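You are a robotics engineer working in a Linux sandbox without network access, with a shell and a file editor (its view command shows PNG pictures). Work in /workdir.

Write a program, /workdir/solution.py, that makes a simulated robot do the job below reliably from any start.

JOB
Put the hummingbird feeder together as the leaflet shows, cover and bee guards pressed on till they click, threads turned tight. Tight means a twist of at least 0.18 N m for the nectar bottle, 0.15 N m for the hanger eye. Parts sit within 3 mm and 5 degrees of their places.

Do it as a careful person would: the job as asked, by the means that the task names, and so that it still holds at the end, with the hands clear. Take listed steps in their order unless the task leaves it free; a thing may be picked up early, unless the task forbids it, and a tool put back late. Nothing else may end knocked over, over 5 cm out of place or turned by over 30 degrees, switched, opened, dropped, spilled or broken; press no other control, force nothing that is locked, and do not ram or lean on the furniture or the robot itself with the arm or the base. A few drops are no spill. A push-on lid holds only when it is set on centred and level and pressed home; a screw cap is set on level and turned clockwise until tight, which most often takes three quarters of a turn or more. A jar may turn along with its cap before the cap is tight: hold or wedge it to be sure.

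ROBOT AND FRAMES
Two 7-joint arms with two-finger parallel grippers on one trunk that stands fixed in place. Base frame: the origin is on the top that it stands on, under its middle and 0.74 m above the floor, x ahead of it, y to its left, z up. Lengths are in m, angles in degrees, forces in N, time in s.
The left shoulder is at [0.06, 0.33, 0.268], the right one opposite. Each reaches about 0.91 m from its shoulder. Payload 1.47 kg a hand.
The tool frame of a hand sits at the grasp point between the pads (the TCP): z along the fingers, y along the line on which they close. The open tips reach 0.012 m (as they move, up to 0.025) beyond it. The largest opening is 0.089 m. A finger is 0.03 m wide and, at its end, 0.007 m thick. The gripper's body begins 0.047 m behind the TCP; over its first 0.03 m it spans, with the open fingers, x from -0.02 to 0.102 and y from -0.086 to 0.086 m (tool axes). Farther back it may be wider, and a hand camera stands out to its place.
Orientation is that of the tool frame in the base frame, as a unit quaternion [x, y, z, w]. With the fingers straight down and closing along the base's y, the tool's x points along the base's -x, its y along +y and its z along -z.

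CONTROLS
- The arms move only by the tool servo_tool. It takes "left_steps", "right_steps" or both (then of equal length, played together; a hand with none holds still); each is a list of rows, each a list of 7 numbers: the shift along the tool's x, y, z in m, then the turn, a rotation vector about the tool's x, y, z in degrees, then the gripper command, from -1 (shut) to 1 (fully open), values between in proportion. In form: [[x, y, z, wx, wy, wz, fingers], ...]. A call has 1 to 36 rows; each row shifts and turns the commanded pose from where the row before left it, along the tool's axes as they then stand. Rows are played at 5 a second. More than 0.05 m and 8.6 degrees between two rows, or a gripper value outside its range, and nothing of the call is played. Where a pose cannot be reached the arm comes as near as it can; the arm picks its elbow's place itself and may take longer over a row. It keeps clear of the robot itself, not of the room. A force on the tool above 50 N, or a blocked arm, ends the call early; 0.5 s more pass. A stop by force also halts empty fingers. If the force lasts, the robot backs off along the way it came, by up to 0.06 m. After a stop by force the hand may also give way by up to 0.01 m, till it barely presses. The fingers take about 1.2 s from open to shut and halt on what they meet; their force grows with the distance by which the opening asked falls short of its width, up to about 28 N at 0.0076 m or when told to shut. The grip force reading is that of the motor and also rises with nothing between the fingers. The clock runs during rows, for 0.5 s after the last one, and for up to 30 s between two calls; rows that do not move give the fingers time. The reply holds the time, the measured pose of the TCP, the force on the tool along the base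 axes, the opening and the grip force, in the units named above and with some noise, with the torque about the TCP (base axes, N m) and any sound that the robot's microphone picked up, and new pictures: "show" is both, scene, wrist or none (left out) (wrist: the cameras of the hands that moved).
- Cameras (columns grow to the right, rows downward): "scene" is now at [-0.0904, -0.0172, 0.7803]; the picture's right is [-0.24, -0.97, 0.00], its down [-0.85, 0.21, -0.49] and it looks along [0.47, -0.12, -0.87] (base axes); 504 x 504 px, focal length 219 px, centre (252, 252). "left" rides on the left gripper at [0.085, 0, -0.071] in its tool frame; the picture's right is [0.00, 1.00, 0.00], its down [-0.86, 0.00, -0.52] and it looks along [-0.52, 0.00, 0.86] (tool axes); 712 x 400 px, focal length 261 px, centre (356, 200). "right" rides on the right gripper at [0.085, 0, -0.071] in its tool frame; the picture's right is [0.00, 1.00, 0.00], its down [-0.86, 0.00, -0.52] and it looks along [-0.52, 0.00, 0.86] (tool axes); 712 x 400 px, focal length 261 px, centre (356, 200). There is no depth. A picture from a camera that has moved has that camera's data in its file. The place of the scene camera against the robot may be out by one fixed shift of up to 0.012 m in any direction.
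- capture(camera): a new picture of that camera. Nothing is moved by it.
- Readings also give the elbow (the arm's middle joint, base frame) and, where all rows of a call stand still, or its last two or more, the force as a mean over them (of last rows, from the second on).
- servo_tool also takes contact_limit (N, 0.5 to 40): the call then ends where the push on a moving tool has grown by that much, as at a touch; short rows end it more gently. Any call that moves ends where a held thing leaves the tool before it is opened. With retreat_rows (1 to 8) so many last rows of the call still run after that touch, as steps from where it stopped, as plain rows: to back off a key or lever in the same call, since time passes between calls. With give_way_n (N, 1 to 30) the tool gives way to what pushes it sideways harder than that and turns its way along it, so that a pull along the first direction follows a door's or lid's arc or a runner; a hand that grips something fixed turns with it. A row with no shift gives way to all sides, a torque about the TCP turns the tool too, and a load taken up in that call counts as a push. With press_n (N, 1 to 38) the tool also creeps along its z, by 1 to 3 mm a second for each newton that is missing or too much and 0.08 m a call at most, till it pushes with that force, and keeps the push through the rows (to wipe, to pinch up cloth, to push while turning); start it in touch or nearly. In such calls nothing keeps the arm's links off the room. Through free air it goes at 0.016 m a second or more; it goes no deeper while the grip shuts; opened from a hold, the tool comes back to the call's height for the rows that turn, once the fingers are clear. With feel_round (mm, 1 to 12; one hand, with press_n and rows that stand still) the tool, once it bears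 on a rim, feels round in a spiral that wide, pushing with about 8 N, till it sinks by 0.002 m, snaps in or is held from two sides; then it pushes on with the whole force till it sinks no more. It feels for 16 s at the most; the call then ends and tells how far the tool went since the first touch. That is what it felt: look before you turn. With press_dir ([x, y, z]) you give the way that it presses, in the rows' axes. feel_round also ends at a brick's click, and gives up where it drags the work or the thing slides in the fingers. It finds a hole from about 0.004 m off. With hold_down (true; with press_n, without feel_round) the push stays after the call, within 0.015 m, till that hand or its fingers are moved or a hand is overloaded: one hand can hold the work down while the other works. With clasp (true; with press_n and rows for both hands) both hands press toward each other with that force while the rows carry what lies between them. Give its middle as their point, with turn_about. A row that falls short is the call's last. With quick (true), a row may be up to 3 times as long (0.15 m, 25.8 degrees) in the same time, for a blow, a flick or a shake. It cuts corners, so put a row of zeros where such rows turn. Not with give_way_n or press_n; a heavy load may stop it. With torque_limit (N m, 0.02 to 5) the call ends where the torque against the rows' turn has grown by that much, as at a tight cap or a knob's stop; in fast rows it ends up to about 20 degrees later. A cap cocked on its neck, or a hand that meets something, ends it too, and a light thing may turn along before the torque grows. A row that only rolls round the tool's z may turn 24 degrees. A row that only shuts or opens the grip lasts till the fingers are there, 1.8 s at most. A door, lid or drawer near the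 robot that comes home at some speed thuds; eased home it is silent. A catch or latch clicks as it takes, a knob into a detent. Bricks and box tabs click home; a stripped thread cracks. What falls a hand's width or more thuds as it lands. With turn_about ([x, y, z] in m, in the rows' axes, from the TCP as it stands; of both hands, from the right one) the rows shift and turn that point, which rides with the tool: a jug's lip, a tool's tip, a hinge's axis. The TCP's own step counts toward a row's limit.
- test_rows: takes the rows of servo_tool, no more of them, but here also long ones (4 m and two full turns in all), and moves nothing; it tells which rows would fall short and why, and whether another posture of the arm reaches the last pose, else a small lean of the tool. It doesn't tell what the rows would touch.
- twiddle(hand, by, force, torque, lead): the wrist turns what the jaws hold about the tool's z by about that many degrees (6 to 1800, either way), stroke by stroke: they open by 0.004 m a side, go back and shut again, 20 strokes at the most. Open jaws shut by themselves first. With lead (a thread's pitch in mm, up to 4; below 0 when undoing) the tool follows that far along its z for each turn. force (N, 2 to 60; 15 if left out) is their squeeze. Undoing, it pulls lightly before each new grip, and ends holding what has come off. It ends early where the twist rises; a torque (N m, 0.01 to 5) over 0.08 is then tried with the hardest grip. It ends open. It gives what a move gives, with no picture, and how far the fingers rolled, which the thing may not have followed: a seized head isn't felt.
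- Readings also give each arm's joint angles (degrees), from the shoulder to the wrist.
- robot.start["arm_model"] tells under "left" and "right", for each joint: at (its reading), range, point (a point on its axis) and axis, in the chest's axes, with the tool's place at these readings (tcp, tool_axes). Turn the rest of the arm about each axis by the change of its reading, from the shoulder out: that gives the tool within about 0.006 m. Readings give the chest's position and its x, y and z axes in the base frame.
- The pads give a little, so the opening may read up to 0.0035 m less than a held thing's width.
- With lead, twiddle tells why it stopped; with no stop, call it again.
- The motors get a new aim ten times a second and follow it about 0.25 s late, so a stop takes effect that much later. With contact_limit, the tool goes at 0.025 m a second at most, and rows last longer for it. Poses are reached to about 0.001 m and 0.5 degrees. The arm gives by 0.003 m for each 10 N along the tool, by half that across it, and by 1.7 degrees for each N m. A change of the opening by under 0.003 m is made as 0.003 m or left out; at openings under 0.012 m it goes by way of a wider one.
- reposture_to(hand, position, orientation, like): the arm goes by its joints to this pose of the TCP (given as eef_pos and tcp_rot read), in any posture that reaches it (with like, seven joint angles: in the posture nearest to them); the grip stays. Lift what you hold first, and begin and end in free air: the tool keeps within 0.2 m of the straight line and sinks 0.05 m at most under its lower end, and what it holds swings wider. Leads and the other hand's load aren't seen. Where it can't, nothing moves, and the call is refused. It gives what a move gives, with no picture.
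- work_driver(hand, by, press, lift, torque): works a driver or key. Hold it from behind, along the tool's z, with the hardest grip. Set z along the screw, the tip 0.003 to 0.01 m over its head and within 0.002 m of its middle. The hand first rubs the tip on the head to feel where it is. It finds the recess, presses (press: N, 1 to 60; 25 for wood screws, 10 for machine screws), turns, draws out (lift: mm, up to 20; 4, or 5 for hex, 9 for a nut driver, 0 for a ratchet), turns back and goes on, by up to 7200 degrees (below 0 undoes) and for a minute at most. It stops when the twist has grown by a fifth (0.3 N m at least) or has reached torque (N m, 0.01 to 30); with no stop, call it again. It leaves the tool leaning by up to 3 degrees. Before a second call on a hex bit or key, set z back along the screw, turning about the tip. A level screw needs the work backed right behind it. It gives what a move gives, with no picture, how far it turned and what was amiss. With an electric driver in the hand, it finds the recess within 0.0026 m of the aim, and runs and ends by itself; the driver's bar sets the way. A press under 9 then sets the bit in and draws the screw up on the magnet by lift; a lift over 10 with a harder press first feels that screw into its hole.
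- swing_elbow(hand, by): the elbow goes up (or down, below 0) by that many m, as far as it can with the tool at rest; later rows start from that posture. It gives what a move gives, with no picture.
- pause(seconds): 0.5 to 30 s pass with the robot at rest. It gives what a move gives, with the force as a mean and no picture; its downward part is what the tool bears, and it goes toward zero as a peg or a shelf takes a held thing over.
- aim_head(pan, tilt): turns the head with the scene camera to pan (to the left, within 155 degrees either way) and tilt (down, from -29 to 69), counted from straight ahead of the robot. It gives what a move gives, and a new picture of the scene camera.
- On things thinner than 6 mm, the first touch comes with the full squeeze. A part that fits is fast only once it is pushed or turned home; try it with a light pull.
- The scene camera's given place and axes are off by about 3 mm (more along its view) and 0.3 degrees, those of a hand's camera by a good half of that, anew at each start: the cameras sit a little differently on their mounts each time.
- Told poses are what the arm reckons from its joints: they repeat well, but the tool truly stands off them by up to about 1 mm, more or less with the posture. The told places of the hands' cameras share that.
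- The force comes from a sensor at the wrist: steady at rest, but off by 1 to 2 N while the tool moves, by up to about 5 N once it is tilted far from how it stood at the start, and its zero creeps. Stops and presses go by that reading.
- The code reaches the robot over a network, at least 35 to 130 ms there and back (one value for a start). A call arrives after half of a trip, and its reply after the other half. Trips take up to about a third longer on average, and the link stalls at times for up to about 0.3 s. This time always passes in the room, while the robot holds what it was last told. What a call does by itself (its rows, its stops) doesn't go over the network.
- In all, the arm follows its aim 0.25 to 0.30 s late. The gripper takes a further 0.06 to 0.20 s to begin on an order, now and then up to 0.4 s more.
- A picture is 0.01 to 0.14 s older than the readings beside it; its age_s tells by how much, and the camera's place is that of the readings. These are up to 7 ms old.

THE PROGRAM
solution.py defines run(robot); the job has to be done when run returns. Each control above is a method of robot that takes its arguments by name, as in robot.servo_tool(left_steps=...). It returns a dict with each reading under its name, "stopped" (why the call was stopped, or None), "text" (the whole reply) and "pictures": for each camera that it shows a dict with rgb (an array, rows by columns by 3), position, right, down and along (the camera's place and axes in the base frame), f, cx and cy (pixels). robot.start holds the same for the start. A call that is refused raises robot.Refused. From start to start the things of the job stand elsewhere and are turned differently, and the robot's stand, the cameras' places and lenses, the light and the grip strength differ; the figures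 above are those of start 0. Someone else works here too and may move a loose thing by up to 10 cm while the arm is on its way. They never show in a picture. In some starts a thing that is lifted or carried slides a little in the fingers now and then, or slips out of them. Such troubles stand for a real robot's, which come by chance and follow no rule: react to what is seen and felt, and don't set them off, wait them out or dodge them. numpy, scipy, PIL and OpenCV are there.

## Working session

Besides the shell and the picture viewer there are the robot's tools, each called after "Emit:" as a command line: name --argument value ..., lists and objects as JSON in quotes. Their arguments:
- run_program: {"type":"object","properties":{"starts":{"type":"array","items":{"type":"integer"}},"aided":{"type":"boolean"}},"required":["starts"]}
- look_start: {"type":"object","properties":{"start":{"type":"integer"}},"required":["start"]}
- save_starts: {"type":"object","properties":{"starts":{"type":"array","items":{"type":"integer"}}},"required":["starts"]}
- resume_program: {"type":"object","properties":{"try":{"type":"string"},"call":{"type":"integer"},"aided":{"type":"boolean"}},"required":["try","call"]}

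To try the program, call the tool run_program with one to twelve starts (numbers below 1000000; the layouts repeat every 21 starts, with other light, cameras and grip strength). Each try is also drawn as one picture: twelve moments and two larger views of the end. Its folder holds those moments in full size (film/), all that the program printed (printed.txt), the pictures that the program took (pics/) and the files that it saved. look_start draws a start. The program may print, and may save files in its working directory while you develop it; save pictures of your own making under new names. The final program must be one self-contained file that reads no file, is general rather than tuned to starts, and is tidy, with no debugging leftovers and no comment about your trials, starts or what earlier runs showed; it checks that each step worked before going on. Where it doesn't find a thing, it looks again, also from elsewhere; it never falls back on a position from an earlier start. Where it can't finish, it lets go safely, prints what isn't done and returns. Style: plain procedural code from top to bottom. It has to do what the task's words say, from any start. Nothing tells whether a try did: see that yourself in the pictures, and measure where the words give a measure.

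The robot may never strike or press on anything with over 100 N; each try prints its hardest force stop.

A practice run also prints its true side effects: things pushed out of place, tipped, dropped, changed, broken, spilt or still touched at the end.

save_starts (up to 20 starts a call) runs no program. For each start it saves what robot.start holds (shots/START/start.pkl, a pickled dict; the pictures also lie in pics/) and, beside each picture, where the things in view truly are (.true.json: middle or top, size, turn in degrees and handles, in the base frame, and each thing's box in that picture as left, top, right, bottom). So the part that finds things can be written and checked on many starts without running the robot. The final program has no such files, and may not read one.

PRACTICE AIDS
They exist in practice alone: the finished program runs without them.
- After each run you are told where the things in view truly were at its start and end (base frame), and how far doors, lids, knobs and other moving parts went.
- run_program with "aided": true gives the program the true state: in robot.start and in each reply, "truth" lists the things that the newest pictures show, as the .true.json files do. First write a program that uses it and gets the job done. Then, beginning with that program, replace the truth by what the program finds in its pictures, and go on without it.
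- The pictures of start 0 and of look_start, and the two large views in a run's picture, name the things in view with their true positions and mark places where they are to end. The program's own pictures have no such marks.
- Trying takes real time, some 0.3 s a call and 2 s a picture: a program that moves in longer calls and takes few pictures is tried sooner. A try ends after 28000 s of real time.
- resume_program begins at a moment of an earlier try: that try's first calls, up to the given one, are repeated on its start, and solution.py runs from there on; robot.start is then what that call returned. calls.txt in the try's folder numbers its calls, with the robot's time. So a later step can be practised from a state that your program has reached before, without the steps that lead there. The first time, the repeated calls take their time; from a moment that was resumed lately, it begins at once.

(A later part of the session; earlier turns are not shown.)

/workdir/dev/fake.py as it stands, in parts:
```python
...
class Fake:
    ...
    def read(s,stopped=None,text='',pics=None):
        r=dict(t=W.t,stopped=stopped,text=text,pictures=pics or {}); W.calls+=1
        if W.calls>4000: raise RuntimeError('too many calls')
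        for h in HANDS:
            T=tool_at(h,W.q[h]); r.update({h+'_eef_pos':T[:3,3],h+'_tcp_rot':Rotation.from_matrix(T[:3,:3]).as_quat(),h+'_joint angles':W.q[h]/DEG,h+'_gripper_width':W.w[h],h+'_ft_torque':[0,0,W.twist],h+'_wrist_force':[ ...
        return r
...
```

```bash
cd /workdir; python - <<'E'
import glob,json,numpy as np
from PIL import Image,ImageDraw
import os
print(open(sorted(glob.glob('runs/055_start202/pics/*.json'))[-1]).read()[:500])
ends={199:(0.303,0.124),200:(0.473,-0.186),201:(0.214,0.194),202:(0.391,-0.076),203:(0.404,-0.21),204:(0.308,-0.185),205:(0.2,-0.151),206:(0.381,-0.123),207:(0.403,-0.115),208:(0.386,-0.11),209:(0.318,-0.164),210:(0.504,-0.174)}
import pickle; pickle.dump(ends,open('tmp/ends.pkl','wb'))
for s in ends:
    fs=sorted(glob.glob(f'runs/055_start{s}/pics/*.png')); print(s,[os.path.basename(f)[:-4] for f in fs[-14:]])
E
```

```text
{"position": [0.3412, -0.0085, 0.3642], "right": [0.8077, 0.5895, 0.0033], "down": [0.5022, -0.691, 0.5199], "along": [0.3088, -0.4183, -0.8543], "f": 261.2, "cx": 356.0, "cy": 200.0, "age_s": 0.025}
199 ['486_right', '532_right', '540_left', '550_left', '562_left', '570_left', '578_left', '583_left', '588_left', '600_left', '614_left', '625_left', '635_left', '704_left']
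200 ['435_right', '444_right', '489_right', '499_left', '509_left', '521_left', '534_right', '547_right', '557_right', '566_right', '570_right', '573_right', '584_right', '654_right']
201 ['518_left', '528_left', '537_left', '593_left', '600_left', '611_left', '624_left', '631_left', '640_left', '657_left', '671_left', '682_left', '692_left', '763_left']
202 ['437_right', '450_right', '459_right', '507_right', '513_right', '521_right', '532_right', '540_right', '548_right', '565_right', '578_right', '588_right', '598_right', '668_right']
203 ['409_right', '416_right', '429_right', '443_left', '451_left', '506_left', '516_right', '525_right', '537_right', '543_right', '555_right', '566_right', '576_right', '648_right']
204 ['443_right', '455_right', '468_right', '478_right', '487_right', '533_right', '539_right', '548_right', '560_right', '567_right', '578_right', '589_right', '599_right', '670_right']
205 ['619_right', '628_right', '639_right', '650_right', '661_right', '671_right', '675_right', '683_right', '695_right', '707_right', '717_right', '720_right', '730_right', '800_right']
206 ['410_right', '423_left', '440_left', '453_right', '463_right', '508_right', '513_right', '524_right', '535_right', '541_left', '558_left', '570_right', '581_right', '650_right']
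207 ['418_right', '429_right', '438_right', '486_right', '492_right', '501_right', '511_right', '520_right', '532_right', '539_left', '552_left', '565_right', '575_right', '647_right']
208 ['391_right', '398_right', '411_right', '425_left', '433_left', '488_left', '497_right', '507_right', '518_right', '524_right', '536_right', '546_right', '556_right', '627_right']
209 ['446_right', '451_right', '464_right', '474_right', '483_right', '530_right', '536_right', '546_right', '559_right', '565_right', '576_right', '587_right', '596_right', '669_right']
210 ['490_left', '501_left', '509_left', '559_left', '570_left', '580_left', '592_left', '602_right', '612_right', '621_right', '633_right', '644_right', '655_right', '725_right']
```

```bash
cd /workdir; python - <<'E'
import glob,json,numpy as np,pickle,os
from PIL import Image,ImageDraw
ends=pickle.load(open('tmp/ends.pkl','rb'))
W=200
M=Image.new('RGB',(6*W,4*W))
for i,(s,c) in enumerate(ends.items()):
    fs=sorted(glob.glob(f'runs/055_start{s}/pics/*.png'))
    nums=[int(os.path.basename(f).split('_')[0]) for f in fs]
    gaps=[k for k in range(len(fs)-1) if nums[k+1]-nums[k]>40]
    for j,(f,z,half) in enumerate([(fs[gaps[-2]],0.045,0.1),(fs[-1],0.13,0.11)]):
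        d=json.load(open(f[:-4]+'.json')); v=np.r_[c,z]-d['position']
        dep=v@d['along']; u=d['cx']+d['f']*(v@d['right'])/dep; w=d['cy']+d['f']*(v@d['down'])/dep; r=d['f']*half/dep
        im=Image.open(f).convert('RGB').crop((int(u-r),int(w-r),int(u+r),int(w+r))).resize((W,W),Image.LANCZOS)
        ImageDraw.Draw(im).text((3,3),f'{s} {os.path.basename(f)[:-4]}',fill='cyan')
        M.paste(im,((i%6)*W,((i//6)*2+j)*W))
M.save('tmp/endcheck.png')
E
```

```text
(no output)
```

View /workdir/tmp/endcheck.png

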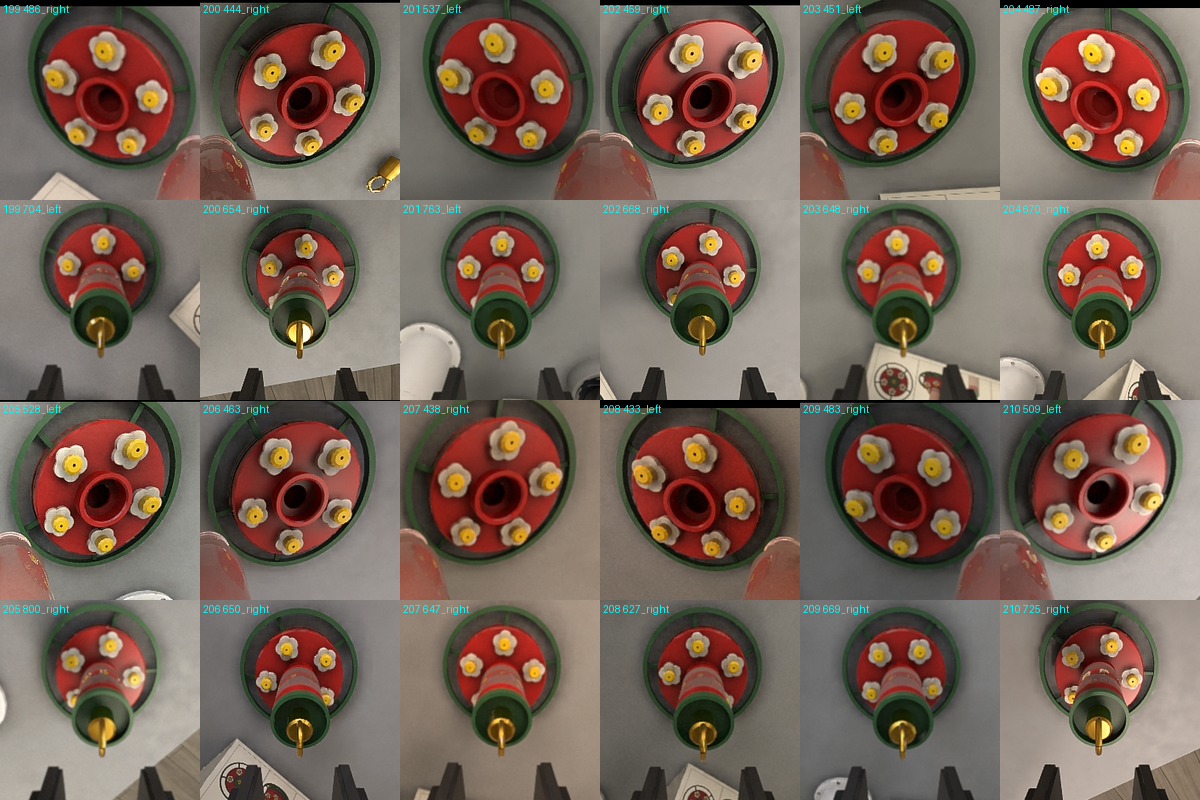

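```bash
cd /workdir; grep -n -B22 -A3 'did not get through' solution.py | cut -c1-140; cat runs/055_start199/printed.txt; grep -v 'servo_tool$\|capture$' runs/055_start199/calls.txt | tail -25;  grep -v 'servo_tool$\|capture$\|reposture_to$\|aim_head$' runs/055_start210/calls.txt | tail; cmp solution.py runs/055_start210/solution.py && echo same
```

```text
1599-
1600-def move(hand, goal=None, width=None, step=0.04, turn=8 * DEG, rest=0, **options):
1601-    """Takes the tool straight to a pose and rests for some rows; gives the reason if it was stopped."""
1602-    if width is not None:
1603-        S.fingers[hand] = float(np.clip(2 * width / WIDE_OPEN - 1, -1, 1))
1604-    way = [S.aim[hand]] + ([] if goal is None else poses_between(S.aim[hand], goal, step, turn))
1605-    steps = [np.linalg.inv(A) @ B for A, B in zip(way, way[1:])] + [np.eye(4)] * rest
1606-    rows = [np.r_[D[:3, 3], Rotation.from_matrix(D[:3, :3]).as_rotvec() / DEG, S.fingers[hand]].round(7).tolist()
1607-            for D in steps]
1608-    stopped = None
1609-    while rows and not stopped:
1610-        stopped, rows = command('servo_tool', **{hand + '_steps': rows[:36]}, **options), rows[36:]
1611-    astray = stopped or 'press_n' in options or np.linalg.norm((tool(hand) - way[-1])[:3, 3]) > 0.004
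1612-    S.aim[hand] = tool(hand) if astray else way[-1]
1613-    check_hold(hand)
1614-    return stopped
1615-
1616-
1617-def go(hand, goal, **options):
1618-    """A move through free air."""
1619-    stopped = move(hand, goal, **options)
1620-    if stopped or np.linalg.norm((tool(hand) - goal)[:3, 3]) > 0.004:
1621:        raise Blocked(f'the {hand} arm did not get through')
1622-
1623-
1624-def set_fingers(hand, width):
Setback: the grip on the eye is 0 mm wide.
Setback: the left arm did not get through.
The feeder is assembled.
514 792.0 s reposture_to
515 793.5 s reposture_to
516 795.0 s reposture_to
528 810.0 s reposture_to
529 811.3 s reposture_to
538 823.3 s reposture_to
539 824.5 s reposture_to
540 825.8 s reposture_to
541 827.0 s reposture_to
542 829.2 s reposture_to
543 831.4 s reposture_to
544 833.6 s reposture_to
545 835.9 s reposture_to
553 857.0 s reposture_to
554 858.3 s reposture_to
555 859.4 s reposture_to
556 861.3 s reposture_to
557 862.8 s reposture_to
558 865.4 s reposture_to
559 868.2 s reposture_to
568 884.2 s reposture_to
569 885.8 s reposture_to
577 897.7 s reposture_to
578 898.9 s reposture_to
579 899.9 s reposture_to
same
```

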